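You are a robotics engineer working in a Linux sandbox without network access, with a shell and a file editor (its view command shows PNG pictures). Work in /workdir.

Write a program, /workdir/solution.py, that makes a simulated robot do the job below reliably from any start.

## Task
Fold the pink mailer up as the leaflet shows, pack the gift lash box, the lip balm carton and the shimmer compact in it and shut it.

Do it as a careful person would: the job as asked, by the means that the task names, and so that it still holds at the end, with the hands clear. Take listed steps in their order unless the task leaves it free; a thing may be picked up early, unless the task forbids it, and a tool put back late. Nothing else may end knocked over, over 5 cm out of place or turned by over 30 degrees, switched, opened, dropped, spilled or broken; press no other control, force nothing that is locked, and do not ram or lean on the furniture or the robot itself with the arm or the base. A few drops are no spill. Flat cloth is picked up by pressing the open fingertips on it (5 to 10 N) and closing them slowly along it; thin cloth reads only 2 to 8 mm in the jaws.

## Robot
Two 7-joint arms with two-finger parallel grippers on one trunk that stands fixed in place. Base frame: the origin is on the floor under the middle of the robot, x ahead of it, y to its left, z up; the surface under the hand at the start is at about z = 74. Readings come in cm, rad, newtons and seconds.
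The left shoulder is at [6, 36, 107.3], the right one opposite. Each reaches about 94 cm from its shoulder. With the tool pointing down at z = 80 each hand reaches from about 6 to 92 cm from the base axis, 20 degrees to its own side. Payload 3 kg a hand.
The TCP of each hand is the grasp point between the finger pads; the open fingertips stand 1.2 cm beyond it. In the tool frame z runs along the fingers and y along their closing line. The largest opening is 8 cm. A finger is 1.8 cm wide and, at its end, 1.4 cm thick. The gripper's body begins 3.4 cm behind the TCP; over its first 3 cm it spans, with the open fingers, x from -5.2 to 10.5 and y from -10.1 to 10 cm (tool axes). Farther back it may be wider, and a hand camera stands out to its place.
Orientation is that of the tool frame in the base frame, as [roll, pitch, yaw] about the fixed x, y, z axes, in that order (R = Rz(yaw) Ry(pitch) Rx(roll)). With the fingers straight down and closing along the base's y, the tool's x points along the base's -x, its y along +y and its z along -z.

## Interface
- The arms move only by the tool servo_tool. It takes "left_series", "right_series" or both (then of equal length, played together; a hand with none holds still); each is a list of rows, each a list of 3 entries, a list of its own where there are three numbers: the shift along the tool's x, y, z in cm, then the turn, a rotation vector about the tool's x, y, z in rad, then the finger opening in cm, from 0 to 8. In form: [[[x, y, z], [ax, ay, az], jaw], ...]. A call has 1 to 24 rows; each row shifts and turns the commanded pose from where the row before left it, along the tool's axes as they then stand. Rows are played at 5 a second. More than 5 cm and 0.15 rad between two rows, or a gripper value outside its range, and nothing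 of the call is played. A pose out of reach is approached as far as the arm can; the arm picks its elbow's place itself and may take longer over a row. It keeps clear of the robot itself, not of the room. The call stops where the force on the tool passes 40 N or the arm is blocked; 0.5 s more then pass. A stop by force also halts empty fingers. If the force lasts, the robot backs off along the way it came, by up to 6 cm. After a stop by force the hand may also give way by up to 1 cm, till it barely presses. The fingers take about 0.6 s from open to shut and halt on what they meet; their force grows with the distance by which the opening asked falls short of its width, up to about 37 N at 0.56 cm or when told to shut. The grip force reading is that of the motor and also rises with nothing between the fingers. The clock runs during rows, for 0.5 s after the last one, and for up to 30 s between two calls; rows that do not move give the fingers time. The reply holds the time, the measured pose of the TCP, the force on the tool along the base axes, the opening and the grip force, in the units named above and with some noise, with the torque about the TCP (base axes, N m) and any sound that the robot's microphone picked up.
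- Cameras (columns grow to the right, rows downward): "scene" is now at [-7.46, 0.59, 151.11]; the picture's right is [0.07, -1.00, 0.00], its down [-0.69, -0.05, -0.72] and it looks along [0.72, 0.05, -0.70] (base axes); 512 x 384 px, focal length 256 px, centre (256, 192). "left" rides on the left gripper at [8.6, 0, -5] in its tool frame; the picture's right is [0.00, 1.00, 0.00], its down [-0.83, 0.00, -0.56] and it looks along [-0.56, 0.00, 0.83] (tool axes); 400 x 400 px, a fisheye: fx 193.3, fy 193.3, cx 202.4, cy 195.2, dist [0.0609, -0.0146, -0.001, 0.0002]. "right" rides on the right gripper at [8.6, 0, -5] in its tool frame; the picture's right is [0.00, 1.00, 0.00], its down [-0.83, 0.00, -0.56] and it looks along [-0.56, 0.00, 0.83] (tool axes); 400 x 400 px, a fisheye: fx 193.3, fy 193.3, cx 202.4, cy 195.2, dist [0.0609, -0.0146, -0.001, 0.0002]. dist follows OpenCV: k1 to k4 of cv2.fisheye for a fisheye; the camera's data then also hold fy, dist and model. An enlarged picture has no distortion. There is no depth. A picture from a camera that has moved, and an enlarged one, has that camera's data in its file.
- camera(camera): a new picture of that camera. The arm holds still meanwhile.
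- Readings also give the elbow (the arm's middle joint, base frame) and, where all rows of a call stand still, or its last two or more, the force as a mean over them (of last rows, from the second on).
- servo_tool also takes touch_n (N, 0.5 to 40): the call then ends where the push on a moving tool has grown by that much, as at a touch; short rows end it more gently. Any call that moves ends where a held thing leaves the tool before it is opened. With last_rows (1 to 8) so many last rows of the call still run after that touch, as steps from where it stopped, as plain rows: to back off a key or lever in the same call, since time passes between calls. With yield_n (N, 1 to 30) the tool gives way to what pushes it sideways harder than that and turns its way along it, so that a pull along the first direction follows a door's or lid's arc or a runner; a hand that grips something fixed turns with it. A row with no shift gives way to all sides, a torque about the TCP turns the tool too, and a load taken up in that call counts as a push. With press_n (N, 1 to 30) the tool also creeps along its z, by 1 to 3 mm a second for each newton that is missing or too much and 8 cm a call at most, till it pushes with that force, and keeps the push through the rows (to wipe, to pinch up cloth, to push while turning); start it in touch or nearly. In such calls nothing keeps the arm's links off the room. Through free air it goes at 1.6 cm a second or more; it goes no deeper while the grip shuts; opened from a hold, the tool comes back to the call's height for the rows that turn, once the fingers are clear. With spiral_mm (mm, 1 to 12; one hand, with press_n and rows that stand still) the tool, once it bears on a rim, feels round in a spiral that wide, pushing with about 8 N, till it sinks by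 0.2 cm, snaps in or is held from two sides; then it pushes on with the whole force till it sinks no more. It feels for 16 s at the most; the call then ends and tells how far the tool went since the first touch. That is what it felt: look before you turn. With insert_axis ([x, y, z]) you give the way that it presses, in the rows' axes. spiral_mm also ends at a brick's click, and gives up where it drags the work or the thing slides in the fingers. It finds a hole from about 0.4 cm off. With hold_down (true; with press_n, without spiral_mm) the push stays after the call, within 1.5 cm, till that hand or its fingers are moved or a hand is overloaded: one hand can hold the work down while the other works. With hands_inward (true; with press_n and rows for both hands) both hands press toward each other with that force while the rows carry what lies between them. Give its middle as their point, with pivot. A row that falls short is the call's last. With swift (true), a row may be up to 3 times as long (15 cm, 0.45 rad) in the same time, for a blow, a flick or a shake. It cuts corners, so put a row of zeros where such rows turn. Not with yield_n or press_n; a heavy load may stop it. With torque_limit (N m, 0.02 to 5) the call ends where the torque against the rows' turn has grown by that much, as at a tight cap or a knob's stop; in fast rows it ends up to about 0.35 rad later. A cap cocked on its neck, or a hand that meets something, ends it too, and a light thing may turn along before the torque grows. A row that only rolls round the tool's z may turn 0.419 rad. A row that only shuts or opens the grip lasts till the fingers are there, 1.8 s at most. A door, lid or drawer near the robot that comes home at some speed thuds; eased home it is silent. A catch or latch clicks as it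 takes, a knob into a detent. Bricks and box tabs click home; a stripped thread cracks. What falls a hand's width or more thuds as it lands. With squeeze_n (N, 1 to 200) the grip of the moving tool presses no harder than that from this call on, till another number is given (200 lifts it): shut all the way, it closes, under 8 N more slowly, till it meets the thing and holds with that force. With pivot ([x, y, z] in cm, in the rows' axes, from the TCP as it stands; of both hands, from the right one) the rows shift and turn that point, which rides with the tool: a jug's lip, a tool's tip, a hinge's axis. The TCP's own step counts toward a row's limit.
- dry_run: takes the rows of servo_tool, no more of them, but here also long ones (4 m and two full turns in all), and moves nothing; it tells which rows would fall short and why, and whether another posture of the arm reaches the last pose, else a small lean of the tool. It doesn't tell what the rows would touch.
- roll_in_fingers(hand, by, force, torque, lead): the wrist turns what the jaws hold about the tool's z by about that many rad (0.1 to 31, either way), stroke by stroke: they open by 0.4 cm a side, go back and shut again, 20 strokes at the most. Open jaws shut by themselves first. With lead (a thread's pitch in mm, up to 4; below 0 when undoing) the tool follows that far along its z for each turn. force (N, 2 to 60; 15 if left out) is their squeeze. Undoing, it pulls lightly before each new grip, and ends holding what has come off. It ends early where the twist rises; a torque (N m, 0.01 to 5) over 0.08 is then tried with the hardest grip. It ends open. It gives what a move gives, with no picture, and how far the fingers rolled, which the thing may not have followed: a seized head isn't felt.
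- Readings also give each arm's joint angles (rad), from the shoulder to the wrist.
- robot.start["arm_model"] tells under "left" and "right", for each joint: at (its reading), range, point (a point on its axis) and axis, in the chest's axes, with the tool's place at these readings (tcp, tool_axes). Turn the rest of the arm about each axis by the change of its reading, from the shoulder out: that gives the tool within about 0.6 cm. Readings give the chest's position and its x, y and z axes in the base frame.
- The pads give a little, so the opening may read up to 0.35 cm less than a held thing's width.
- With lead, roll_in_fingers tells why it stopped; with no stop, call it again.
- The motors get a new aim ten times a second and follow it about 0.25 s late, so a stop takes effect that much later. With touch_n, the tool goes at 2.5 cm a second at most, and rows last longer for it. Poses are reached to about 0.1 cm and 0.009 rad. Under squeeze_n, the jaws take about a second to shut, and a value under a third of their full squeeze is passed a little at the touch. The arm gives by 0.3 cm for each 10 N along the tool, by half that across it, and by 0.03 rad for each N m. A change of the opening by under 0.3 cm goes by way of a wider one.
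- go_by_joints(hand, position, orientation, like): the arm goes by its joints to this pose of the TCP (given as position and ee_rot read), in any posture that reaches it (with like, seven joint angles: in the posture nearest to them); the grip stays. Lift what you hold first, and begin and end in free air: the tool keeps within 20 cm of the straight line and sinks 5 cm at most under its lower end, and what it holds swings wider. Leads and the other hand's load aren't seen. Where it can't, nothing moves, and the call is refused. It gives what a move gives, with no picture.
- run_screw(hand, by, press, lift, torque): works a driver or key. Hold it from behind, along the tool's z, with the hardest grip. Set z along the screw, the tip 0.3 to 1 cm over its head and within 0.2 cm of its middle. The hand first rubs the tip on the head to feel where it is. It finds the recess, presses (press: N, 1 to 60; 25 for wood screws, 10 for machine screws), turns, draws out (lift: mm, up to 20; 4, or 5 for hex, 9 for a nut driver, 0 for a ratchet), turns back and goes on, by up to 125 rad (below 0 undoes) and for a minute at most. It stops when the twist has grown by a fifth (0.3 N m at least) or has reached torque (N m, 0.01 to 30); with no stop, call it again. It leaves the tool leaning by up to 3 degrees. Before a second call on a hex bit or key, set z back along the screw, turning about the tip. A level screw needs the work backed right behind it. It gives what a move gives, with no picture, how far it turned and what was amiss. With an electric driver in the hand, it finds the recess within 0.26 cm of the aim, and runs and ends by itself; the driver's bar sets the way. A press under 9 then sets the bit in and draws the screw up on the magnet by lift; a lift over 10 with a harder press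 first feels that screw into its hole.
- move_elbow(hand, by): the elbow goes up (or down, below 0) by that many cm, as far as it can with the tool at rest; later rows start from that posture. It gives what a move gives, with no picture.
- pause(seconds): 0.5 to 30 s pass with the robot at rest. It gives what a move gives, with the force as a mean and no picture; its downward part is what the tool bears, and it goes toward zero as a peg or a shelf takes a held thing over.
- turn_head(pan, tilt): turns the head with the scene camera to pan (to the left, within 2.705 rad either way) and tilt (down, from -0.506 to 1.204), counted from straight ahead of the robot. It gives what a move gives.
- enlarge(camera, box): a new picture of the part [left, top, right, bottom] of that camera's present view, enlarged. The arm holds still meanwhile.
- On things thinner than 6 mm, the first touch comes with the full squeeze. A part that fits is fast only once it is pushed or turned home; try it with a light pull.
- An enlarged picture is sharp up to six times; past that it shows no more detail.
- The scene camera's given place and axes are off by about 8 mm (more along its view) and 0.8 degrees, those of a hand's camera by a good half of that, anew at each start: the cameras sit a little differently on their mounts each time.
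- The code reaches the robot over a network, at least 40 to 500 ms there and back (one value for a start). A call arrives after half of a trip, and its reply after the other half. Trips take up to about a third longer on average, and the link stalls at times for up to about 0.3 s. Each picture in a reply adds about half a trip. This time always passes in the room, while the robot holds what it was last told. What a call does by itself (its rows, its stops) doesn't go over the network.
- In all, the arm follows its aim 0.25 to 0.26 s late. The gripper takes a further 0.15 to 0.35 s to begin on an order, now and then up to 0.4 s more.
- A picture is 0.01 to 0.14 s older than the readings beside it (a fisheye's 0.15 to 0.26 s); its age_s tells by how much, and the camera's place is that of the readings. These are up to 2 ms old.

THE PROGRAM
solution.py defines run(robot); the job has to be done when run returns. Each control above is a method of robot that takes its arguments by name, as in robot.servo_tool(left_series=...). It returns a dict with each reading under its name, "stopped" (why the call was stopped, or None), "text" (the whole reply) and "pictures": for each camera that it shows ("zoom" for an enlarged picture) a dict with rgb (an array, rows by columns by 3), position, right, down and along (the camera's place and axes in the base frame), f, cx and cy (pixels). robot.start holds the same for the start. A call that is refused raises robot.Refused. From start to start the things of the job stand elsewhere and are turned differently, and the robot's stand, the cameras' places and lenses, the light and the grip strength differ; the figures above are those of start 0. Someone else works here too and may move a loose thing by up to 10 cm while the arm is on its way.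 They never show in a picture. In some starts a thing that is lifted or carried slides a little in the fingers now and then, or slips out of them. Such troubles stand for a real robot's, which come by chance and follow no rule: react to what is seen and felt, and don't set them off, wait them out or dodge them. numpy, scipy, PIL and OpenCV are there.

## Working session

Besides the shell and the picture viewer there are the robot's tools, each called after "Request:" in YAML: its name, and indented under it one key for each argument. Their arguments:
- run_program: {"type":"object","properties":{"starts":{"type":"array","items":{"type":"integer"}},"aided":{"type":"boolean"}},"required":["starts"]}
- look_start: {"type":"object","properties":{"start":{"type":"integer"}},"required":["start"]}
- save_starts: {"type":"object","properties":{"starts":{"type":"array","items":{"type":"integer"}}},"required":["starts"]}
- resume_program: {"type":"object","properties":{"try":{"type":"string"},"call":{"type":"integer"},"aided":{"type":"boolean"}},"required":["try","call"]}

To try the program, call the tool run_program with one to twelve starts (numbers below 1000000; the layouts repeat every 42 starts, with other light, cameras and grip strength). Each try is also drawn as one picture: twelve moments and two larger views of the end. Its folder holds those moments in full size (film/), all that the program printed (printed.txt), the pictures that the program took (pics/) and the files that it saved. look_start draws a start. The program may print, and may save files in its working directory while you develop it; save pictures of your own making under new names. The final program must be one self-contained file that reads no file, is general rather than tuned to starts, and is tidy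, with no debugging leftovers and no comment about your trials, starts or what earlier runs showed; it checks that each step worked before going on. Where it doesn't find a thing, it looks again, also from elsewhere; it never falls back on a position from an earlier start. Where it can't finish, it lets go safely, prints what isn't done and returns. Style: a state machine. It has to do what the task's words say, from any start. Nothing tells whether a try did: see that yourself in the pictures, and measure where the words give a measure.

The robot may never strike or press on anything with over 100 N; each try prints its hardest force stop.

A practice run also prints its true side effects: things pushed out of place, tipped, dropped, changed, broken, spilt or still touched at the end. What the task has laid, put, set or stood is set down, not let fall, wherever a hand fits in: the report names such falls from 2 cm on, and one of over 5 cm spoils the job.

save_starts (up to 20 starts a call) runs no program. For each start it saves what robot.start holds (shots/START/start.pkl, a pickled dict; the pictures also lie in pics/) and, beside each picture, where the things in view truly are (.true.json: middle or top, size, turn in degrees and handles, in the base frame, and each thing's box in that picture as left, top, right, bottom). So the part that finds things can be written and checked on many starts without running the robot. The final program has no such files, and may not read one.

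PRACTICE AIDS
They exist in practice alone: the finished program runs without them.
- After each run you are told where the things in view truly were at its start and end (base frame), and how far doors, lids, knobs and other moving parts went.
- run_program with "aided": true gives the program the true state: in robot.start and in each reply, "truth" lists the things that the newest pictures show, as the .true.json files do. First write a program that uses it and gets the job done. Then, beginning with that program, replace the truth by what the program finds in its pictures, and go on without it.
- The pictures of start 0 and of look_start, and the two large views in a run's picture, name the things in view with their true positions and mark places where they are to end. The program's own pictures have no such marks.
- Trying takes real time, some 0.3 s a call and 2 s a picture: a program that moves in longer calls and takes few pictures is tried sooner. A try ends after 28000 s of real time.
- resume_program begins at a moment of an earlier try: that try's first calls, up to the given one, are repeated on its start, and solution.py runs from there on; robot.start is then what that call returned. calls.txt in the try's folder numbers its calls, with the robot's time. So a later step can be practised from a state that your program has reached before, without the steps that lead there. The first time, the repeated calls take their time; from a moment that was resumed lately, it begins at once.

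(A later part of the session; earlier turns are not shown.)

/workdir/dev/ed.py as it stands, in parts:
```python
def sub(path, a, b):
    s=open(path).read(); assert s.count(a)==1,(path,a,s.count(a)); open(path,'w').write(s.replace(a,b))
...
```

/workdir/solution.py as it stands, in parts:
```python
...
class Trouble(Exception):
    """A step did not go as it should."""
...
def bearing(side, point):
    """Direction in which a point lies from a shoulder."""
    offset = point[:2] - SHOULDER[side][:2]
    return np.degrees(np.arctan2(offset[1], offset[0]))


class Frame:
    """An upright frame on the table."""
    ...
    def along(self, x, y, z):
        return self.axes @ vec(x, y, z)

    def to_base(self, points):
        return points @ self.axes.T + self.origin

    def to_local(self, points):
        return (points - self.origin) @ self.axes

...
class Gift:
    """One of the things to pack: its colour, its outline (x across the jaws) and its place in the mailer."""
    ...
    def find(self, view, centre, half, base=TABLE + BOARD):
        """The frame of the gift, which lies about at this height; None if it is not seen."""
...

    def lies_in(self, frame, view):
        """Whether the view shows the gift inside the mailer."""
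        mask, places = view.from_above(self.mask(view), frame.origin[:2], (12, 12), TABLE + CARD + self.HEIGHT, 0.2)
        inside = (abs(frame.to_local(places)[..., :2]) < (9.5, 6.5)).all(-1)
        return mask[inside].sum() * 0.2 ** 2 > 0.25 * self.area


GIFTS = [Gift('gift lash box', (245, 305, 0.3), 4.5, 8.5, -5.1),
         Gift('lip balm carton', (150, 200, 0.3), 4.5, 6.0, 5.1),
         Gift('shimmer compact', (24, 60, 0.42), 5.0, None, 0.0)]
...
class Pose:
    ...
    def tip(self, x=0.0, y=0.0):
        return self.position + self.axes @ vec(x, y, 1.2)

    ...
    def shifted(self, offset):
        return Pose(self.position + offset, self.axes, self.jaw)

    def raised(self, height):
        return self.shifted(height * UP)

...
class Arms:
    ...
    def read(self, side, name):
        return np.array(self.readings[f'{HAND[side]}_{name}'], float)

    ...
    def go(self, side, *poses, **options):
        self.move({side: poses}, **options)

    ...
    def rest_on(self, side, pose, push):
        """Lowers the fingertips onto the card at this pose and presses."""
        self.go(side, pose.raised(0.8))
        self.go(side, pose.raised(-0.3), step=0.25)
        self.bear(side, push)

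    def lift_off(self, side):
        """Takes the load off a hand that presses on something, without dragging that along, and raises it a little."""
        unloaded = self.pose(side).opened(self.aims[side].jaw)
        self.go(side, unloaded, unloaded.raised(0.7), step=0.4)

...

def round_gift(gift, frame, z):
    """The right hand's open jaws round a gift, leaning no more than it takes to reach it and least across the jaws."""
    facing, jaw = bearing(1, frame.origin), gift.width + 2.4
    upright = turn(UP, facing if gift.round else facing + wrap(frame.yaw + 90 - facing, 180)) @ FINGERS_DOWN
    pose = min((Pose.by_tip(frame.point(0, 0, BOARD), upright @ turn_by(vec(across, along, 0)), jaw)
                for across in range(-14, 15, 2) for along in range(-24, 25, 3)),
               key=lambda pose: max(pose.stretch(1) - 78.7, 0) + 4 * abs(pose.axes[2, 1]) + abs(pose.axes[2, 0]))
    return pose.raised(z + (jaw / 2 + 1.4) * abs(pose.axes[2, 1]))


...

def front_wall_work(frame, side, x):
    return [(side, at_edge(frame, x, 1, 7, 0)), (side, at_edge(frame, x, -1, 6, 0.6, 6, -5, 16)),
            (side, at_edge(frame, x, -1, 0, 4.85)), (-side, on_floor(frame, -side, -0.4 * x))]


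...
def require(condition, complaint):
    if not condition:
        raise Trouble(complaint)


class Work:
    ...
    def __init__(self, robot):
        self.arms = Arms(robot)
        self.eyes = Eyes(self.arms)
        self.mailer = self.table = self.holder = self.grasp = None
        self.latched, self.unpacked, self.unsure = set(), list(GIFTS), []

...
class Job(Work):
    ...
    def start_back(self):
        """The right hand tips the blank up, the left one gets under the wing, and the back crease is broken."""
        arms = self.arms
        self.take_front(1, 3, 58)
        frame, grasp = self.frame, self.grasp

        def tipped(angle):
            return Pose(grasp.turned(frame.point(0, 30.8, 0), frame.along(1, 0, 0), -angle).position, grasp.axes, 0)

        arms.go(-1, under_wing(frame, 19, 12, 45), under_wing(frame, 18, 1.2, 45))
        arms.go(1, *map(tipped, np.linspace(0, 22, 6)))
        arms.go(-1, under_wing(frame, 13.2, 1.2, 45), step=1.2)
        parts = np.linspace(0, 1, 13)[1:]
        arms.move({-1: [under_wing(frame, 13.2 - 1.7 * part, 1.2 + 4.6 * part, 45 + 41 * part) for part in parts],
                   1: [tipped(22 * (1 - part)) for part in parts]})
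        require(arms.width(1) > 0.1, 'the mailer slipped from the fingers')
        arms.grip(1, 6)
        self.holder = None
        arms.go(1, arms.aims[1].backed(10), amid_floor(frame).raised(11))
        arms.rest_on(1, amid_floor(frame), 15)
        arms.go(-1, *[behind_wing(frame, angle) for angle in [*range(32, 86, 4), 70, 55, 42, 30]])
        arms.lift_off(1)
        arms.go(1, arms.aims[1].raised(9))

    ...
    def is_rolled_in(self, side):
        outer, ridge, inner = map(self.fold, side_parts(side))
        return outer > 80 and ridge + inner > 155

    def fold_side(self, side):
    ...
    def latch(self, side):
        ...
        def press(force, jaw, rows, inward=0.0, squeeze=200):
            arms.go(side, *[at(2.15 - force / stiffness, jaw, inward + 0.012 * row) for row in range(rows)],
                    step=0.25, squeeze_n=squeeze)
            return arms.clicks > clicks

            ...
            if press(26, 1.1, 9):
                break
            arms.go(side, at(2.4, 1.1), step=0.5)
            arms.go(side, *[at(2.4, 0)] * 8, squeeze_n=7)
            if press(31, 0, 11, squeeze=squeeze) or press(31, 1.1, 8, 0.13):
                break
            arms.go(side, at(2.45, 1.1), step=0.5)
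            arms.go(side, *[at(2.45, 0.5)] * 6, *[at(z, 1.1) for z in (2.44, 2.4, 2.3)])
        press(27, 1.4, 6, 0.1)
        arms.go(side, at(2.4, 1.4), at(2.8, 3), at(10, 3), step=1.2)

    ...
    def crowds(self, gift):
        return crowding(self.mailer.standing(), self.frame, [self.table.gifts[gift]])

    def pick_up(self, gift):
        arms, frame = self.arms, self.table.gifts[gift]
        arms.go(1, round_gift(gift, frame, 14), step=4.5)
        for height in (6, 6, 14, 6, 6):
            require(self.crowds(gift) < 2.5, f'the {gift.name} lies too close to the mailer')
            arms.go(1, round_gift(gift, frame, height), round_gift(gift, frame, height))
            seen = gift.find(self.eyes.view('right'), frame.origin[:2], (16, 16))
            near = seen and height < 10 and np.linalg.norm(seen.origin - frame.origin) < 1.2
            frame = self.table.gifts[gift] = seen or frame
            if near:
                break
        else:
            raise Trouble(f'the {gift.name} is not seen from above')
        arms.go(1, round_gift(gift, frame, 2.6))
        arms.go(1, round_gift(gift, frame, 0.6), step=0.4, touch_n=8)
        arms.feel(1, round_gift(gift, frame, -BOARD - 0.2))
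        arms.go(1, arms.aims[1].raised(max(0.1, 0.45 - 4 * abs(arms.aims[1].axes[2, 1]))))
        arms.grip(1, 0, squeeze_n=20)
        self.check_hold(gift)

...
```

View /tmp/m.png

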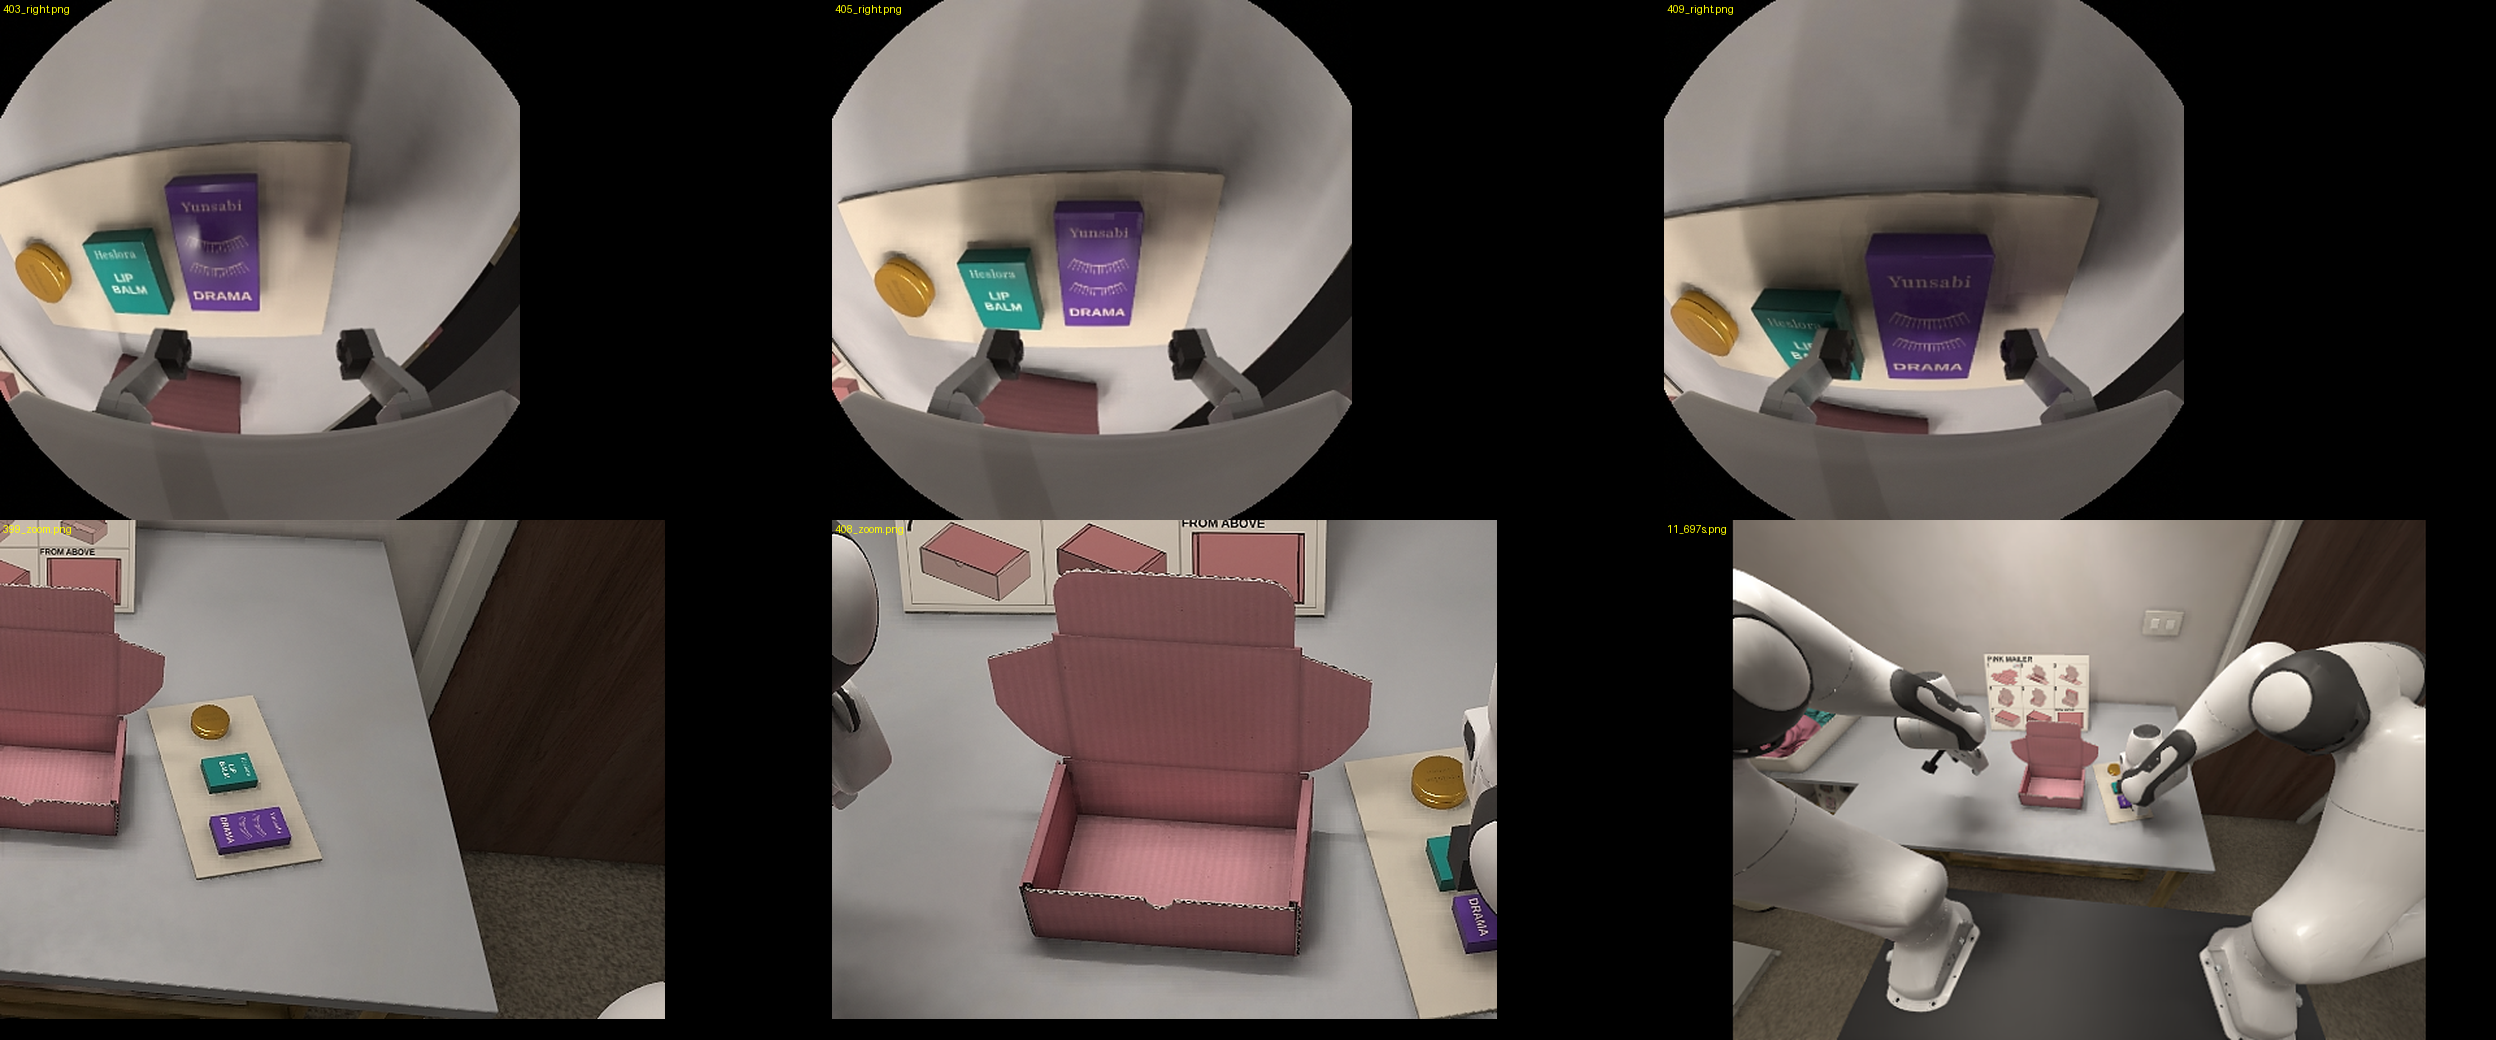

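```bash
cd /workdir && sed -n 14,70p runs/059_start13/printed.txt | cut -c1-200; for f in runs/05[5-9]_*/printed.txt; do echo -n "$f: "; grep -E "^== fold_side|heard|Could not" $f | sed -E 's/^== fold_side (\[-?1\]).*/S\1/; s/ *#[0-9]+ heard: //' | tr '\n' '|' | cut -c1-220; echo; done
```

```text
== fold_front [] #21 t28
. #22 step_aside:1166 r e[0.07 0.11 0.02] 1d F[ 0. -0. -0.] w8.00/0
. #23 step_aside:1166 l e[0.04 0.   0.19] 0d F[-0.  0. -0.] w8.01/0
. #25 fold_front:1286 l e[-0.27  0.04 -0.15] 0d F[-0.  0.  1.] w8.01/0
! #27 fold_front:1287 r e[-0.35  0.33 -0.03] 0d F[ 0. -0. -0.] w1.99/0 q[ 0.4  0.7  0.3  1.7 -0.3  0.7 -1. ]
L1 #30 t45 fold_front a0.59 1s (53.1,19.5,20.1) err[0.05 0.06 0.02] ba=-0 fr=0 LID=0 |
. #31 rest_on:759 l e[-0.09 -0.03 -0.02] 0d F[-1. -0.  0.] w8.01/0
. #32 rest_on:760 l e[-0.05  0.02  0.32] 0d F[-2.  0. 13.] w8.00/0
. #33 bear:753 l e[ 0.11 -0.02  0.69] 0d F[ 3. -4. 21.] w8.00/0
. #34 bear:753 l e[0.02 0.09 0.68] 0d F[-0. -2. 18.] w8.00/0
. #35 bear:753 l e[0.07 0.12 0.83] 0d F[-1. -2. 25.] w8.00/0
. #36 bear:753 l e[0.03 0.17 0.65] 0d F[-4.  1. 19.] w8.00/0
. #37 bear:753 l e[0.14 0.24 0.81] 0d F[-1.  1. 25.] w8.00/0
. #38 bear:753 l e[0.08 0.32 0.72] 0d F[-2.  3. 21.] w8.00/0
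. #39 lift_front:1307 r e[ 0.06 -0.11  0.21] 0d F[-0.  0.  0.] w1.99/0
. #40 lift_front:1308 r e[ 0.22 -0.11  0.07] 0d F[0. 0. 0.] w1.99/0
. #41 lift_front:1310 r e[ 0.2  -0.13  0.14] 0d F[-1.  0.  1.] w1.99/0
! #42 lift_front:1312 r e[ 0.42 -0.3   0.19] 0d F[ 0. -4.  2.] w1.99/0 q[ 0.4  0.9  0.3  1.6 -0.4  0.7 -1.1]
! #43 lift_front:1312 r e[ 0.39 -0.14  0.28] 0d F[ 0. -2.  3.] w1.99/0 q[ 0.4  0.9  0.3  1.6 -0.4  0.7 -1.1]
. #44 lift_front:1312 r e[ 0.34 -0.11  0.26] 0d F[ 1. -1.  3.] w1.99/0
. #45 lift_front:1312 r e[ 0.27 -0.05  0.26] 0d F[ 1. -1.  3.] w1.99/0
Could not fold up the front wall: the edge of the front wall is not felt.
== recover [] #45 t64
. #46 free_hands:1242 r e[ 0.33  0.07 -0.03] 0d F[-0.  0. -0.] w3.00/0
. #47 free_hands:1244 r e[ 0.17 -0.11  0.18] 0d F[-0. -1.  0.] w3.00/0
! #49 step_aside:1166 r e[ 0.3  -0.17 -0.31] 0d F[ 0. -0. -0.] w7.99/0 q[-0.4 -0.5 -0.   2.7 -0.   1.  -0.4]
. #50 free_hands:1242 l e[0.11 0.03 0.25] 0d F[ 2. -1.  7.] w8.01/0
. #51 free_hands:1244 l e[-0.03  0.1   0.11] 0d F[-1.  0. -1.] w8.01/0
. #52 step_aside:1166 l e[0.   0.32 0.12] 0d F[ 0. -1. -0.] w8.01/0
! #56 withdraw:1162 r e[-0.01 -0.25  0.46] 0d F[-1.  0. -0.] w7.99/0 q[ 0.1  0.2  0.5  2.3 -0.1  0.7  0.2]
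. #58 withdraw:1162 l e[-0.05 -0.14  0.01] 0d F[ 0. -0.  0.] w8.01/0
L2 #61 t95 recover a0.91 1s (53.0,19.6,20.0) err[0.03 0.02 0.01] LID=-0 ba=0 fr=0 |
== fold_front [] #61 t95
. #62 step_aside:1166 r e[ 0.23  0.09 -0.14] 0d F[0. 1. 1.] w7.99/0
. #65 step_aside:1166 l e[-0.34 -0.15 -0.09] 0d F[-0. -0.  0.] w8.01/0
. #67 fold_front:1286 l e[-0.13  0.06  0.11] 0d F[-0. -0. -1.] w8.01/0
. #68 fold_front:1287 r e[ 0.09  0.05 -0.02] 0d F[-0.  0. -1.] w2.02/0
L3 #71 t114 fold_front a0.61 1s (53.0,19.6,19.9) err[0.07 0.04 0.14] ba=0 fr=0 LID=-0 |
. #72 rest_on:759 l e[-0.03  0.12 -0.08] 0d F[0. 1. 0.] w8.01/0
. #73 rest_on:760 l e[-0.02  0.07  0.35] 0d F[-2.  0.  9.] w8.00/0
. #74 bear:753 l e[0.18 0.03 0.86] 0d F[ 4. -2. 24.] w8.00/0
. #75 bear:753 l e[0.04 0.08 0.71] 0d F[ 0. -1. 22.] w8.00/0
. #76 bear:753 l e[0.01 0.2  0.76] 0d F[-2.  3. 24.] w8.00/0
. #77 lift_front:1307 r e[0.06 0.12 0.02] 0d F[0. 0. 0.] w2.02/0
. #78 lift_front:1308 r e[-0.03  0.03  0.08] 0d F[ 0. -0. -1.] w2.02/0
. #79 lift_front:1310 r e[-0.06  0.03  0.03] 0d F[ 0. -1.  0.] w2.02/0
. #80 lift_front:1312 r e[ 0.11 -0.34 -0.01] 1d F[ 1. -8.  3.] w1.99/0
. #81 lift_front:1319 r e[ 0.16 -0.32 -0.04] 0d F[ 1. -6. -0.] w2.05/0
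. #83 lift_front:1327 r e[ 0.16 -0.33 -0.01] 0d F[ 1. -5. -0.] w2.01/0
. #84 lift_front:1334 r e[ 0.12 -0.37  0.06] 0d F[ 3. -3.  1.] w2.00/0
. #86 lift_front:1336 r e[-0.06  0.01  0.04] 0d F[-0. -0. -1.] w2.01/0
. #87 lift_front:1337 r e[ 0.02 -0.22  0.08] 0d F[-1.  0.  0.] w2.01/0
. #88 withdraw:1162 r e[-0.08 -0.05 -0.03] 0d F[-1. -0.  0.] w7.99/0
. #90 lift_off:766 l e[-0.06 -0.09 -0.02] 0d F[ 0. -1. -1.] w8.01/0
. #91 fold_front:1297 l e[ 0.26  0.07 -0.1 ] 0d F[ 0.  1. -1.] w8.01/0
. #92 withdraw:1162 l e[-0.12 -0.09 -0.01] 0d F[-1. -0. -0.] w8.01/0
L4 #96 t158 fold_front a0.91 1s (53.0,19.6,20.0) err[ 0.04  0.01 -0.01] LID=-0 ba=0 fr=52 |
runs/055_start1/printed.txt: S[1]|click, click|S[-1]|click, click|

runs/055_start12/printed.txt: Could not fold up the front wall: a move was stopped (stopped in row 7 (right hand): the force on the tool passed its limit at 40 N (the readings are from after the stop); the commanded pose is now the measured one).|S[1

runs/055_start16/printed.txt: S[1]|click, click|S[-1]|click, click|

runs/055_start7/printed.txt: S[1]|click, click|S[-1]|click, click|

runs/056_start0/printed.txt: Could not fold up the front wall: it found no way there; nothing moved.|Could not fold in the right ears: stopped in row 8 (right hand): the force on the tool passed its limit at 40 N (the readings are from after the sto

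runs/056_start10/printed.txt: S[1]|click, click|S[-1]|click, click|

runs/056_start11/printed.txt: S[1]|click, click|S[-1]|click, click|

runs/056_start13/printed.txt: Could not fold up the front wall: stopped in row 2 (left hand): the force on the tool passed its limit at 40 N (the readings are from after the stop); the commanded pose is now the measured one.|S[1]|Could not roll in th

runs/056_start17/printed.txt: Could not fold up the front wall: the edge of the front wall is not felt.|S[1]|click, click|S[-1]|click, click|

runs/056_start22/printed.txt: S[1]|click, click|S[-1]|click, click|Could not pack the gift lash box: the gift lash box is not in the fingers.|Could not pack the gift lash box: the gift lash box is not in the fingers.|

runs/056_start4/printed.txt: S[1]|click, click|S[-1]|click, click|

runs/056_start9/printed.txt: S[1]|click, click|S[-1]|click, click|

runs/057_start0/printed.txt: S[1]|click, click|S[-1]|click, click|thud, thud, thud|Could not pack the shimmer compact: the mailer is not seen where it should be.|Could not let go and look again: the mailer is not seen where it should be.|

runs/057_start13/printed.txt: S[1]|click, click|S[-1]|click, click|Could not pack the shimmer compact: stopped in row 17 (right hand): the force on the tool passed its limit at 40 N (the readings are from after the stop); the commanded pose is now th

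runs/057_start22/printed.txt: S[1]|click, click|S[-1]|click, click|

runs/057_start23/printed.txt: S[1]|click, click|S[-1]|click, click|

runs/057_start25/printed.txt: Could not fold up the front wall: the front wall did not come up.|Could not fold up the front wall: the front wall did not come up.|S[1]|click, click|S[-1]|click, click|

runs/057_start26/printed.txt: S[1]|click, click|S[-1]|click, click|

runs/057_start29/printed.txt: Could not fold up the front wall: stopped in row 2 (left hand): the force on the tool passed its limit at 40 N (the readings are from after the stop); the commanded pose is now the measured one.|Could not fold up the fro

runs/057_start5/printed.txt: Could not fold up the front wall: stopped in row 2 (left hand): the force on the tool passed its limit at 40 N (the readings are from after the stop); the commanded pose is now the measured one.|Could not fold up the fro

runs/058_start12/printed.txt: 
runs/058_start16/printed.txt: 
runs/058_start25/printed.txt: Could not fold up the front wall: the front wall did not come up.|

runs/058_start29/printed.txt: 
runs/058_start3/printed.txt: 
runs/058_start5/printed.txt: Could not fold up the front wall: stopped in row 2 (left hand): the force on the tool passed its limit at 40 N (the readings are from after the stop); the commanded pose is now the measured one.|

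runs/059_start0/printed.txt: S[1]|click, click|S[-1]|click, click|

runs/059_start13/printed.txt: Could not fold up the front wall: the edge of the front wall is not felt.|S[1]|click, click|Could not roll in the right side: the right side did not latch.|S[1]|S[-1]|click, click|

runs/059_start14/printed.txt: S[1]|click, click|S[-1]|click, click|Could not pack the lip balm carton: the lip balm carton is not in the fingers.|

runs/059_start15/printed.txt: S[1]|click, click|S[-1]|click, click|

runs/059_start19/printed.txt: S[1]|click, click|S[-1]|click, click|

runs/059_start5/printed.txt: S[1]|click, click|S[-1]|click, click|

runs/059_start6/printed.txt: S[1]|click, click|S[-1]|click, click|

runs/059_start8/printed.txt: S[1]|click, click|S[-1]|click, click|
```

```bash
cd /workdir && cat dev/debug.py; sed -n 1,110p src/a_base.py
```

```text
# ======== debug layer (never in the final program)
import pickle, traceback, time as _time
np.set_printoptions(precision=2, suppress=True, linewidth=200)
OVERRIDE = @OVERRIDE@
MAXFAIL = @MAXFAIL@
STOP = @STOP@
TN = {'front wall': 'front', 'back wall': 'back', 'lid': 'lid', 'tuck flap': 'tuck'}
for _h in ('left', 'right'):
    TN.update({f'{_h} front ear': f'{_h} front ear', f'{_h} back ear': f'{_h} back ear', f'{_h} outer wall': f'{_h} outer',
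               f'{_h} wall top': f'{_h} ridge', f'{_h} inner wall': f'{_h} inner', f'{_h} lid wing': f'{_h} wing'})
PIV = {'back wall': (0, 6.4), 'front wall': (0, -6.4), 'left outer wall': (-10.33, 0), 'right outer wall': (10.33, 0)}
RESUME = @RESUME@
RESUME = RESUME and pickle.loads(__import__('base64').b64decode(RESUME))
class D: done = 0; T = {}; fresh = {}; n = 0; looks = 0; views = None; fails = 0; job = None
def sh(name): return ''.join(w[0] for w in name.split()) if ' ' in name else 'LID' if name == 'lid' else name[:2]
def fr(f): return f'({f.x:.1f},{f.y:.1f},{f.yaw:.1f})'
_call = Arms.call
def call(self, control, **k):
    D.n += 1; r = _call(self, control, **k)
    if 'left_position' in r:
        with open('joints.txt', 'a') as f: print(D.n, *[round(float(v), 3) for h in ('left', 'right') for n in ('joint angles', 'contact_force') for v in r[f'{h}_{n}']], file=f)
    D.text = r['text']
    t = r.get('truth')
    if t and r.get('pictures'):
        for x in (t.get('things', []) if isinstance(t, dict) else t): D.T[x['name']] = x; D.fresh[x['name']] = x
    for l in r['text'].splitlines():
        if l.startswith('heard'): print(f'  #{D.n}', l[:80])
    if r.get('stopped') and 'as much as was asked' not in r['stopped']: print(f'  #{D.n} STOP', r['stopped'][:110])
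    return r
Arms.call = call
_move = Arms.move
def move(self, paths, step=3.0, **o):
    import sys
    f = sys._getframe(1)
    while f.f_code.co_name in ('go', 'grip', 'move', 'feel'): f = f.f_back
    try: _move(self, paths, step, **o)
    finally:
        for s in paths:
            p = self.pose(s); g = paths[s][-1]; e = p.position - g.position; F = self.force(s)
            a = np.degrees(Rotation.from_matrix(p.axes.T @ g.axes).magnitude())
            if np.linalg.norm(e) > 1.3 and np.linalg.norm(F) < 6 and 'touch_n' not in o: print('   text:', *[l[:200] for l in D.text.splitlines() if not l.startswith(('left_', 'right_', 'time', 'chest', 'head', 'truth'))][:4])
            hot = np.linalg.norm(F) > 33 or (np.linalg.norm(F) < 6 and (np.linalg.norm(e) > 0.45 or a > 2.5) and 'touch_n' not in o)
            print(('!' if hot else '.') + f' #{D.n} {f.f_code.co_name}:{f.f_lineno} {HAND[s][0]} e{e} {a:.0f}d F{np.round(F)} w{self.width(s):.2f}/{float(self.read(s, "finger_force")):.0f}'
                  + (f' q{np.round(self.read(s, "joint angles"), 1)}' if hot else ''))
Arms.move = move
def true_mailer(m):
    T = D.fresh
    if 'pink mailer' not in T: return None, {}
    c = T['pink mailer']; A = [(0, 0)]; B = [c['centre'][:2]]; yaw = c['yaw']
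    for n, x in T.items():
        if n[12:] in PIV: A.append(PIV[n[12:]]); B.append(x['pivot'][:2])
    A = np.array(A, float); B = np.array(B); a = A - A.mean(0); b = B - B.mean(0)
    if len(A) > 2: yaw += np.clip(wrap(np.degrees(np.arctan2((a[:, 0] * b[:, 1] - a[:, 1] * b[:, 0]).sum(), (a * b).sum())) - yaw), -.5, .5)
    folds = {TN[n[12:]]: x['now'] for n, x in T.items() if n[12:] in TN and 'now' in x}
    return Frame(*(B.mean(0) - turn(UP, yaw)[:2, :2] @ A.mean(0)), yaw), folds
_round = Eyes.round_mailer
def round_mailer(self, m):
    D.fresh = {}; D.views = _round(self, m); return D.views
Eyes.round_mailer = round_mailer
_follow = follow_mailer
def follow_mailer(mailer, views, doubts, loose, cameras=()):
    import sys
    if len(views) == 1: return _follow(mailer, views, doubts, loose, cameras)
    f = sys._getframe(2); G, folds = true_mailer(mailer); D.looks += 1; mounts = {k: v.copy() for k, v in views[0].mounts.items()}
    pickle.dump(dict(views=[(v.picture, v.camera, v.arms) for v in views], mounts=mounts, frame=(mailer.frame.x, mailer.frame.y, mailer.frame.yaw),
                     folds=mailer.folds, doubts=doubts, loose=loose, cameras=cameras, true=G and (G.x, G.y, G.yaw), true_folds=folds, things=dict(D.fresh),
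                     where=f.f_code.co_name, call=D.n), open(f'look{D.looks:02d}.pkl', 'wb'))
    t = _time.process_time()
    m = _follow(mailer, views, doubts, loose, cameras)
    out = f'L{D.looks} #{D.n} t{D.job.arms.readings["time_s"]:.0f} {f.f_code.co_name} a{agreement(m, views):.2f} {_time.process_time() - t:.0f}s '
    dn = [n for c in doubts for n in c[0]]
    if G:
        out += f'{fr(G)} err{np.r_[G.to_local(m.frame.origin)[:2], wrap(m.frame.yaw - G.yaw)]} '
        out += ' '.join(f'{sh(n)}={a:.0f}' + (f'({m.folds[n]:.0f})' if abs(m.folds[n] - a) > 4 else '') for n, a in folds.items() if abs(m.folds[n] - a) > 4 or n in ('front', 'back', 'lid') or n in dn) + ' |' + ' '.join(f'{sh(n)}~{m.folds[n]:.0f}' for n in dn if n not in folds)
        if OVERRIDE:
            m = m.but({n: a for n, a in folds.items() if abs(m.folds[n] - a) > 5 and (n in loose or abs(a) > 8) and not (n == 'front' and D.job.holder)}, G if G.gap(m.frame) > 0.5 else None)
    else: out += fr(m.frame) + ' ' + ' '.join(f'{sh(n)}={a:.0f}' for n, a in m.folds.items() if abs(a) > 2)
    print(out); return m
class Halt(Exception): pass
def _wrap(name):
    old = getattr(Job, name)
    def new(self, *a):
        D.job = self
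        if RESUME and D.done < RESUME['done']:
            if not D.done: load_state(self, RESUME)
            D.done += 1; return
        top = __import__('sys')._getframe(1).f_code.co_name == 'run' and name != 'recover'
        print(f'== {name} {[getattr(x, "name", x) for x in a]} #{D.n} t{self.arms.readings["time_s"]:.0f}')
        if name == STOP: raise Halt()
        try: r = old(self, *a)
        except Trouble as e:
            D.fails += 1
            if D.fails >= MAXFAIL:
                print('TROUBLE', e); self.eyes.round_mailer(self.mailer) if self.mailer else None; G, folds = true_mailer(None)
                print('   true', G and fr(G), ' '.join(f'{sh(n)}={x:.0f}' for n, x in folds.items() if abs(x) > 2)); raise Halt()
            raise
        if name == 'survey':
            G, _ = true_mailer(None)
            print('   survey', fr(self.frame), G and np.r_[G.to_local(self.frame.origin)[:2], wrap(self.frame.yaw - G.yaw)], 'edge', self.table.edge, *[fr(f) for f in self.table.gifts.values()])
        if name == 'pack' and a[0].name in D.T: x = D.T[a[0].name]; print('   lies', self.frame.to_local(np.array(x['centre'])), x['yaw'])
        D.done += top
        pickle.dump({k: v for k, v in dump_state(self).items()}, open(f'state{D.n}.pkl', 'wb'))
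        return r
    setattr(Job, name, new)
def dump_state(j):
    tf = lambda f: (f.x, f.y, f.yaw)
    return dict(done=D.done, frame=tf(j.frame), folds=j.mailer.folds, mounts=j.eyes.mounts, holder=j.holder, grasp=j.grasp and (j.grasp.position, j.grasp.axes), latched=j.latched,
                unpacked=[GIFTS.index(g) for g in j.unpacked], edge=j.table.edge, low=j.table.low, tall=j.table.tall, gifts={GIFTS.index(g): tf(f) for g, f in j.table.gifts.items()},
                aims={s: (p.position, p.axes, p.jaw) for s, p in j.arms.aims.items()}) if j.table else {}
def load_state(j, s):
    j.mailer = Mailer(Frame(*s['frame']), s['folds']); j.eyes.mounts.update(s['mounts']); j.holder = s['holder']; j.latched = s['latched']
    j.grasp = s['grasp'] and Pose(*s['grasp'], 0); j.unpacked = [GIFTS[i] for i in s['unpacked']]
    t = j.table = Table.__new__(Table); t.edge, t.low, t.tall = s['edge'], s['low'], s['tall']; t.gifts = {GIFTS[i]: Frame(*f) for i, f in s['gifts'].items()}
    j.arms.aims = {k: Pose(*v) for k, v in s['aims'].items()}; j.eyes.overview = j.eyes.view('scene')
for _n in ('survey', 'fold_front', 'fold_back', 'fold_ears', 'fold_side', 'pack', 'fold_tuck', 'fold_wing', 'shut', 'recover'): _wrap(_n)
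_run = run
def run(robot):
    try: _run(robot)
    except Halt: print('HALT')
    except Exception: print(traceback.format_exc())
    for _ in range(40): print(' ' * 100)
"""Folds a roll-end mailer from its flat blank, packs three gifts in it and shuts it.

Lengths are in cm and angles in degrees. The mailer's own frame has its origin under the middle of
the floor panel, X along the long side, Y toward the lid and Z up. A side is +1 (the mailer's right,
worked by the right hand) or -1 (its left, worked by the left hand).
"""
import contextlib
import enum
import itertools
import re

import cv2
import numpy as np
from scipy.ndimage import map_coordinates
from scipy.optimize import least_squares
from scipy.spatial.transform import Rotation

TABLE = 74.0
CARD = 0.28
HAND = {1: 'right', -1: 'left'}
SHOULDER = {side: np.array([6.0, -36.0 * side, 107.3]) for side in HAND}
UP = np.array([0.0, 0.0, 1.0])
FINGERS_DOWN = np.diag([-1.0, 1.0, -1.0])


class Trouble(Exception):
    """A step did not go as it should."""


class Stopped(Trouble):
    """A move ended early because a hand met something."""


# ---------------------------------------------------------------- geometry

def vec(*values):
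    return np.array(values, float)


def cos(angle):
    return np.cos(np.radians(angle))


def sin(angle):
    return np.sin(np.radians(angle))


def wrap(angle, period=360):
    return (angle + period / 2) % period - period / 2


def ramp(x, xs, ys):
    return float(np.interp(x, xs, ys))


def unit(v):
    return v / np.maximum(np.linalg.norm(v, axis=-1, keepdims=True), 1e-9)


def turn(axis, angle):
    """Rotation matrix about a unit axis."""
    x, y, z = axis
    cross = np.array([[0, -z, y], [z, 0, -x], [-y, x, 0]], float)
    return np.eye(3) + sin(angle) * cross + (1 - cos(angle)) * cross @ cross


def turn_by(rotation_vector):
    return turn(unit(rotation_vector), np.linalg.norm(rotation_vector))


def bearing(side, point):
    """Direction in which a point lies from a shoulder."""
    offset = point[:2] - SHOULDER[side][:2]
    return np.degrees(np.arctan2(offset[1], offset[0]))


class Frame:
    """An upright frame on the table."""

    def __init__(self, x, y, yaw):
        self.x, self.y, self.yaw = float(x), float(y), float(yaw)
        self.origin = vec(x, y, TABLE)
        self.axes = turn(UP, yaw)

    def point(self, x, y, z):
        return self.origin + self.axes @ vec(x, y, z)

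    def along(self, x, y, z):
        return self.axes @ vec(x, y, z)

    def to_base(self, points):
        return points @ self.axes.T + self.origin

    def to_local(self, points):
        return (points - self.origin) @ self.axes

    def moved(self, x, y, yaw=0):
        return Frame(*self.point(x, y, 0)[:2], self.yaw + yaw)

    def toward(self, other, part):
        return Frame(*(self.origin + (other.origin - self.origin) * part)[:2],
                     self.yaw + wrap(other.yaw - self.yaw) * part)

    def gap(self, other, radius=12):
        """How far points within the radius lie apart between the two frames."""
        return np.linalg.norm(other.origin - self.origin) + radius * abs(np.radians(wrap(other.yaw - self.yaw)))


# ---------------------------------------------------------------- the mailer's shape
```

```bash
cd /workdir && cat dev/ed.py && cat > /tmp/e1.py <<'EOF'
exec(open('dev/ed.py').read())
sub(C, '''    def lies_in(self, frame, view):''', '''    def distance(self, frame, points):
        """How far the nearest of these points is outside the gift."""
        outline = np.float32(self.corners[::2, :2])
        return -max(cv2.pointPolygonTest(outline, point, True) for point in frame.to_local(points)[:, :2].tolist())

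    def lies_in(self, frame, view):''')
sub(F, '''def front_wall_work(''', '''def shift_for_fingers(gift, table):
    """The shift that gives the fingers room between a gift and its neighbours; None if they have room as it lies."""
    frame = table.gifts[gift]
    pose = round_gift(gift, frame, 0)
    fingers = np.array([pose.tip(x, way * (pose.jaw / 2 + y)) for x in (-0.9, 0.9) for y in (0, 1.6) for way in (-1, 1)])

    def room(points):
        return min([other.distance(place, points) for other, place in table.gifts.items() if other is not gift] + [1])

    if room(fingers) < 0.2:
        return min((frame.along(x, y, 0) for x in np.arange(-5, 5.1, 0.5) for y in range(-5, 6)),
                   key=lambda shift: np.linalg.norm(shift) - 10 * room(fingers + shift)
                   - 10 * room(frame.to_base(gift.corners) + shift))


def front_wall_work(''')
sub(G, '''        arms, frame = self.arms, self.table.gifts[gift]
        arms.go(1, round_gift(gift, frame, 14), step=4.5)
        for height in (6, 6, 14, 6, 6):
            require(self.crowds(gift) < 2.5, f'the {gift.name} lies too close to the mailer')
            arms.go(1, round_gift(gift, frame, height), round_gift(gift, frame, height))
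            seen = gift.find(self.eyes.view('right'), frame.origin[:2], (16, 16))
            near = seen and height < 10 and np.linalg.norm(seen.origin - frame.origin) < 1.2
            frame = self.table.gifts[gift] = seen or frame
            if near:
                break
        else:
            raise Trouble(f'the {gift.name} is not seen from above')
        arms.go(1, round_gift(gift, frame, 2.6))
''', '''        arms = self.arms
        arms.go(1, round_gift(gift, self.table.gifts[gift], 14), step=4.5)
        frame, shift = self.hover_over(gift), shift_for_fingers(gift, self.table)
        if shift is not None:
            top = round_gift(gift, frame, Gift.HEIGHT, 0)
            arms.go(1, *[top.raised(3)] * 4)
            arms.rest_on(1, top, 6)
            arms.go(1, arms.aims[1].shifted(shift), step=0.5)
            arms.lift_off(1)
            self.table.gifts[gift] = Frame(*(frame.origin + shift)[:2], frame.yaw)
            frame = self.hover_over(gift)
        arms.go(1, round_gift(gift, frame, 2.6))
''')
sub(G, '''    def pick_up(self, gift):
''', '''    def hover_over(self, gift):
        """Brings the right hand close over a gift and sees exactly where it and its neighbours lie."""
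        for height in (6, 6, 14, 6, 6):
            require(self.crowds(gift) < 2.5, f'the {gift.name} lies too close to the mailer')
            frame = self.table.gifts[gift]
            self.arms.go(1, *[round_gift(gift, frame, height)] * 2)
            view = self.eyes.view('right')
            seen = {other: other.find(view, frame.origin[:2], (16, 16)) for other in self.unpacked}
            self.table.gifts.update({other: place for other, place in seen.items() if place})
            if seen[gift] and height < 10 and np.linalg.norm(seen[gift].origin - frame.origin) < 1.2:
                return seen[gift]
        raise Trouble(f'the {gift.name} is not seen from above')

    def pick_up(self, gift):
        """Grips a gift across its width; one that lies too close to another is first slid away by a fingertip."""
''')
sub(P, '''def round_gift(gift, frame, z):
    """The right hand's open jaws round a gift, leaning no more than it takes to reach it and least across the jaws."""
    facing, jaw = bearing(1, frame.origin), gift.width + 2.4
''', '''def round_gift(gift, frame, z, jaw=None):
    """The right hand's open jaws round a gift, leaning no more than it takes to reach it and least across the jaws."""
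    facing, jaw = bearing(1, frame.origin), gift.width + 2.4 if jaw is None else jaw
''')
sub(G, '''        return outer > 80 and ridge + inner > 155
''', '''        return outer > 80 and (ridge + inner > 155 or side in self.clicked)
''')
sub(G, '''        self.latched, self.unpacked, self.unsure = set(), list(GIFTS), []''', '''        self.clicked, self.latched, self.unpacked, self.unsure = set(), set(), list(GIFTS), []''')
sub(G, '''        press(27, 1.4, 6, 0.1)
''', '''        if press(27, 1.4, 6, 0.1):
            self.clicked.add(side)
''')
EOF
python3 /tmp/e1.py && cat build.sh && ./build.sh debug 0 3 None runs/059_start13/state340.pkl && grep -n "^RESUME\|^STOP" solution.py | cut -c1-80
```

```text
def sub(path, a, b):
    s=open(path).read(); assert s.count(a)==1,(path,a,s.count(a)); open(path,'w').write(s.replace(a,b))
A,B,C,R,P,F,G,H,D='src/a_base.py','src/b_vision.py','src/c_table.py','src/d_arms.py','src/e_poses.py','src/f_plan.py','src/g_job.py','src/h_run.py','dev/debug.py'
#!/bin/bash
# ./build.sh            -> final program ; ./build.sh debug OVERRIDE MAXFAIL STOP [state.pkl]
cd /workdir; cat src/*.py > solution.py
if [ "$1" = debug ]; then python3 - "${2:-1}" "${3:-1}" "${4:-none}" "$5" >> solution.py <<'E'
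import sys,base64
o,m,s,r=sys.argv[1:]
print(open('dev/debug.py').read().replace('@OVERRIDE@',o).replace('@MAXFAIL@',m).replace('@STOP@',repr(s)).replace('@RESUME@',repr(base64.b64encode(open(r,'rb').read())) if r else 'None'))
E
fi
python3 -m py_compile solution.py && wc -l solution.py
1927 solution.py
1811:STOP = 'None'
1817:RESUME = b'gASVqB4BAAAAAAB9lCiMBGRvbmWUSweMBWZyYW1llEdASgKMrvu3pEdALccDmNZg
1818:RESUME = RESUME and pickle.loads(__import__('base64').b64decode(RESUME))
```

```bash
cd /workdir && ./build.sh debug 0 3 fold_tuck runs/059_start13/state340.pkl
```

```text
1927 solution.py
```

Request:
resume_program:
  try: "059_start13"
  call: 340
  aided: true

```text
start 13: the program ran to its end; ended at 747 s after 42 calls; force stops 0; side effects: none; picture: runs/060_start13/film.png
truly, at the start (base frame, cm): pink mailer middle [53.1, 19.5, 74.1], turned 20.0 degrees; gift lash box middle [46.9, -10.9, 75.4], turned -165.0 degrees; pink mailer inside top [53.0, 19.9, 74.3], turned 20.0 degrees; lip balm carton middle [55.4, -8.6, 75.4], turned -165.0 degrees; shimmer compact middle [63.9, -6.2, 75.4], turned 105.0 degrees; gift board middle [55.4, -8.6, 74.3], turned 105.0 degrees; pink mailer right back ear middle [62.0, 32.8, 74.1], turned to 0.0 degrees (shut 90.0, open 0.0); pink mailer back wall middle [49.8, 28.5, 74.1], turned to -0.0 degrees (shut 90.0, open 0.0); pink mailer right outer wall middle [65.8, 24.2, 74.1], turned to 0.0 degrees (shut 90.0, open 0.0); pink mailer right lid wing middle [57.5, 41.4, 74.1], turned to 0.0 degrees (shut 90.0, open 0.0); pink mailer right wall top middle [69.1, 25.3, 74.1], turned to 0.0 degrees (shut 90.0, open 0.0); pink mailer lid middle [46.6, 37.4, 74.1], turned to 0.0 degrees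 (shut 90.0, open 0.0); pink mailer right inner wall middle [72.3, 26.5, 74.1], turned to 0.0 degrees (shut 90.0, open 0.0); pink mailer left front ear middle [44.2, 6.3, 74.1], turned to -0.0 degrees (shut 90.0, open 0.0); pink mailer right front ear middle [68.4, 15.1, 74.1], turned to -0.0 degrees (shut 90.0, open 0.0); pink mailer front wall middle [56.4, 10.6, 74.1], turned to 0.0 degrees (shut 90.0, open 0.0)
truly, at the end (base frame, cm): pink mailer middle [54.5, 31.0, 74.2], turned -77.0 degrees; gift lash box middle [46.9, -10.9, 75.4], turned -165.0 degrees; pink mailer inside top [54.8, 31.1, 74.3], turned -77.0 degrees; lip balm carton middle [55.4, -8.6, 75.4], turned -165.0 degrees; shimmer compact middle [63.9, -6.2, 75.4], turned 105.0 degrees; pink mailer left inner wall middle [49.8, 50.9, 74.2], turned to -0.0 degrees (shut 90.0, open 0.0); pink mailer left wall top middle [50.6, 47.5, 74.2], turned to -0.0 degrees (shut 90.0, open 0.0); pink mailer left outer wall middle [51.4, 44.1, 74.2], turned to 0.0 degrees (shut 90.0, open 0.0); pink mailer left front ear middle [42.7, 41.4, 75.7], turned to -1.5 degrees (shut 90.0, open 0.0); gift board middle [55.4, -8.6, 74.3], turned 105.0 degrees; pink mailer left back ear middle [60.7, 45.7, 74.2], turned to 0.1 degrees (shut 90.0, open 0.0); pink mailer right front ear middle [48.7, 16.4, 75.8], turned to 1.0 degrees (shut 90.0, open 0.0); pink mailer right inner wall middle [59.2, 11.1, 74.2], turned to -0.0 degrees (shut 90.0, open 0.0); pink mailer right wall top middle [58.4, 14.5, 74.2], turned to -0.0 degrees (shut 90.0, open 0.0); pink mailer front wall middle [45.7, 28.9, 75.8], turned to 32.3 degrees (shut 90.0, open 0.0); pink mailer right outer wall middle [57.6, 17.8, 74.2], turned to 0.0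 degrees (shut 90.0, open 0.0)
truly, parts that move: pink mailer right back ear turns from 90 (shut) to 0 (open) degrees: 0 at the start, 0 to 0.8 on the way, 0.6 at the end; pink mailer back wall turns from 90 (shut) to 0 (open) degrees: -0 at the start, -0.6 to -0 on the way, -0.1 at the end; pink mailer right outer wall turns from 90 (shut) to 0 (open) degrees: 0 at the start, 0 to 0.8 on the way, 0 at the end; pink mailer right lid wing turns from 90 (shut) to 0 (open) degrees: 0 at the start, 0 to 0.1 on the way, 0.1 at the end; pink mailer right wall top turns from 90 (shut) to 0 (open) degrees: 0 at the start, 0 to 0 on the way, -0 at the end; pink mailer lid turns from 90 (shut) to 0 (open) degrees: 0 at the start, 0 to 0.2 on the way, 0.1 at the end; pink mailer right inner wall turns from 90 (shut) to 0 (open) degrees: 0 at the start, 0 to 0 on the way, -0 at the end; pink mailer left front ear turns from 90 (shut) to 0 (open) degrees: -0 at the start, -2.8 to -0 on the way, -1.5 at the end
```

```bash
cd /workdir && grep -v "^ *$" runs/060_start13/printed.txt | cut -c1-200 | head -50; head -5 runs/060_start13/calls.txt; wc -l runs/060_start13/calls.txt; diff <(head -340 runs/059_start13/calls.txt) <(head -340 runs/060_start13/calls.txt) | head -20
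```

```text
== pack ['gift lash box'] #1 t671
! #3 let_go:1221 r e[-0.16 -0.29 -0.72] 1d F[ 0. -0.  1.] w3.01/0 q[ 0.7  0.6  0.1  2.  -0.2  0.5 -0.6]
. #4 let_go:1223 r e[-0.04  0.01 -0.1 ] 0d F[0. 0. 0.] w3.01/0
. #5 withdraw:1182 r e[0.18 0.2  0.2 ] 0d F[1. 0. 1.] w8.00/0
. #6 pack:1568 l e[0.11 0.06 0.15] 0d F[-1. -0. -0.] w8.00/0
. #7 step_aside:1186 r e[ 0.15 -0.01  0.01] 0d F[ 0.  1. -0.] w8.00/0
L1 #11 t683 pack a0.19 4s (54.5,31.0,-76.7) err[12.59 -2.58 -0.67] lfe=-2(90) lo=0(90) lr=-0(88) fr=32(87) li=-0(92) lbe=0(90) ba=-0(81) rfe=1(90) ro=0(90) LID=0 |
Could not pack the gift lash box: the mailer is not seen where it should be.
== recover [] #11 t683
. #12 step_aside:1186 r e[0.02 0.06 0.  ] 0d F[-0.  0. -1.] w8.00/0
. #13 free_hands:1262 l e[0.11 0.05 0.12] 0d F[0. 1. 1.] w8.00/0
. #14 free_hands:1264 l e[0.06 0.09 0.02] 0d F[ 0.  0. -0.] w8.00/0
. #15 step_aside:1186 l e[-0.02  0.2   0.04] 0d F[-0. -0. -0.] w8.00/0
. #18 withdraw:1182 r e[-0.31 -0.03  0.26] 0d F[-0.  0.  0.] w8.00/0
. #20 withdraw:1182 l e[0.09 0.05 0.09] 0d F[ 0. -0.  0.] w8.00/0
L2 #24 t711 recover a0.16 3s (54.5,31.0,-76.8) err[   5.64   -2.66 -179.2 ] li=-0(92) lr=-0(88) lo=0(90) lfe=-2(90) lbe=0(90) rfe=1(90) ri=-0(92) rr=-0(88) fr=32(77) ro=0(90) |
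Could not let go and look again: the mailer is not seen where it should be.
== recover [] #24 t711
. #25 free_hands:1262 r e[ 0.01  0.08 -0.02] 0d F[ 2. -0. -1.] w8.00/0
. #26 free_hands:1264 r e[ 0.2   0.12 -0.06] 0d F[ 0.  0. -0.] w8.00/0
. #27 step_aside:1186 r e[-0.03 -0.31 -0.06] 0d F[-0. -1. -0.] w8.00/0
. #29 free_hands:1262 l e[-0.01  0.02  0.03] 0d F[-0.  0. -0.] w8.00/0
. #30 free_hands:1264 l e[-0.16 -0.12 -0.22] 0d F[ 0.  0. -0.] w8.00/0
. #31 step_aside:1186 l e[-0.07  0.1  -0.12] 0d F[-0. -1. -1.] w8.00/0
. #33 withdraw:1182 r e[ 0.22  0.13 -0.07] 0d F[-0. -0. -0.] w8.00/0
. #35 withdraw:1182 l e[-0.01 -0.03  0.03] 0d F[-0. -0.  0.] w8.00/0
L3 #39 t743 recover a0.15 4s (54.5,31.0,-76.8) err[   5.62   -2.67 -179.38] li=-0(92) lr=-0(88) lo=0(90) lfe=-2(90) lbe=0(90) rfe=1(90) ri=-0(92) rr=-0(88) fr=32(77) ro=0(90) |
TROUBLE the mailer is not seen where it should be
   true (54.5,31.0,-76.8) fr=32
HALT
1 2.4 s servo_tool
2 3.4 s servo_tool
3 4.8 s go_by_joints
4 6.0 s go_by_joints
5 7.1 s turn_head
382 runs/060_start13/calls.txt
10,11c10,11
< 10 14.4 s servo_tool
< 11 14.5 s camera
---
> 10 14.3 s servo_tool
> 11 14.4 s camera
13,16c13,16
< 13 18.2 s camera
< 14 22.6 s servo_tool
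< 15 23.6 s servo_tool
< 16 23.7 s camera
---
> 13 18.1 s camera
> 14 22.5 s servo_tool
> 15 23.5 s servo_tool
> 16 23.5 s camera
19c19
< 19 28.1 s enlarge
---
> 19 28.2 s enlarge
```

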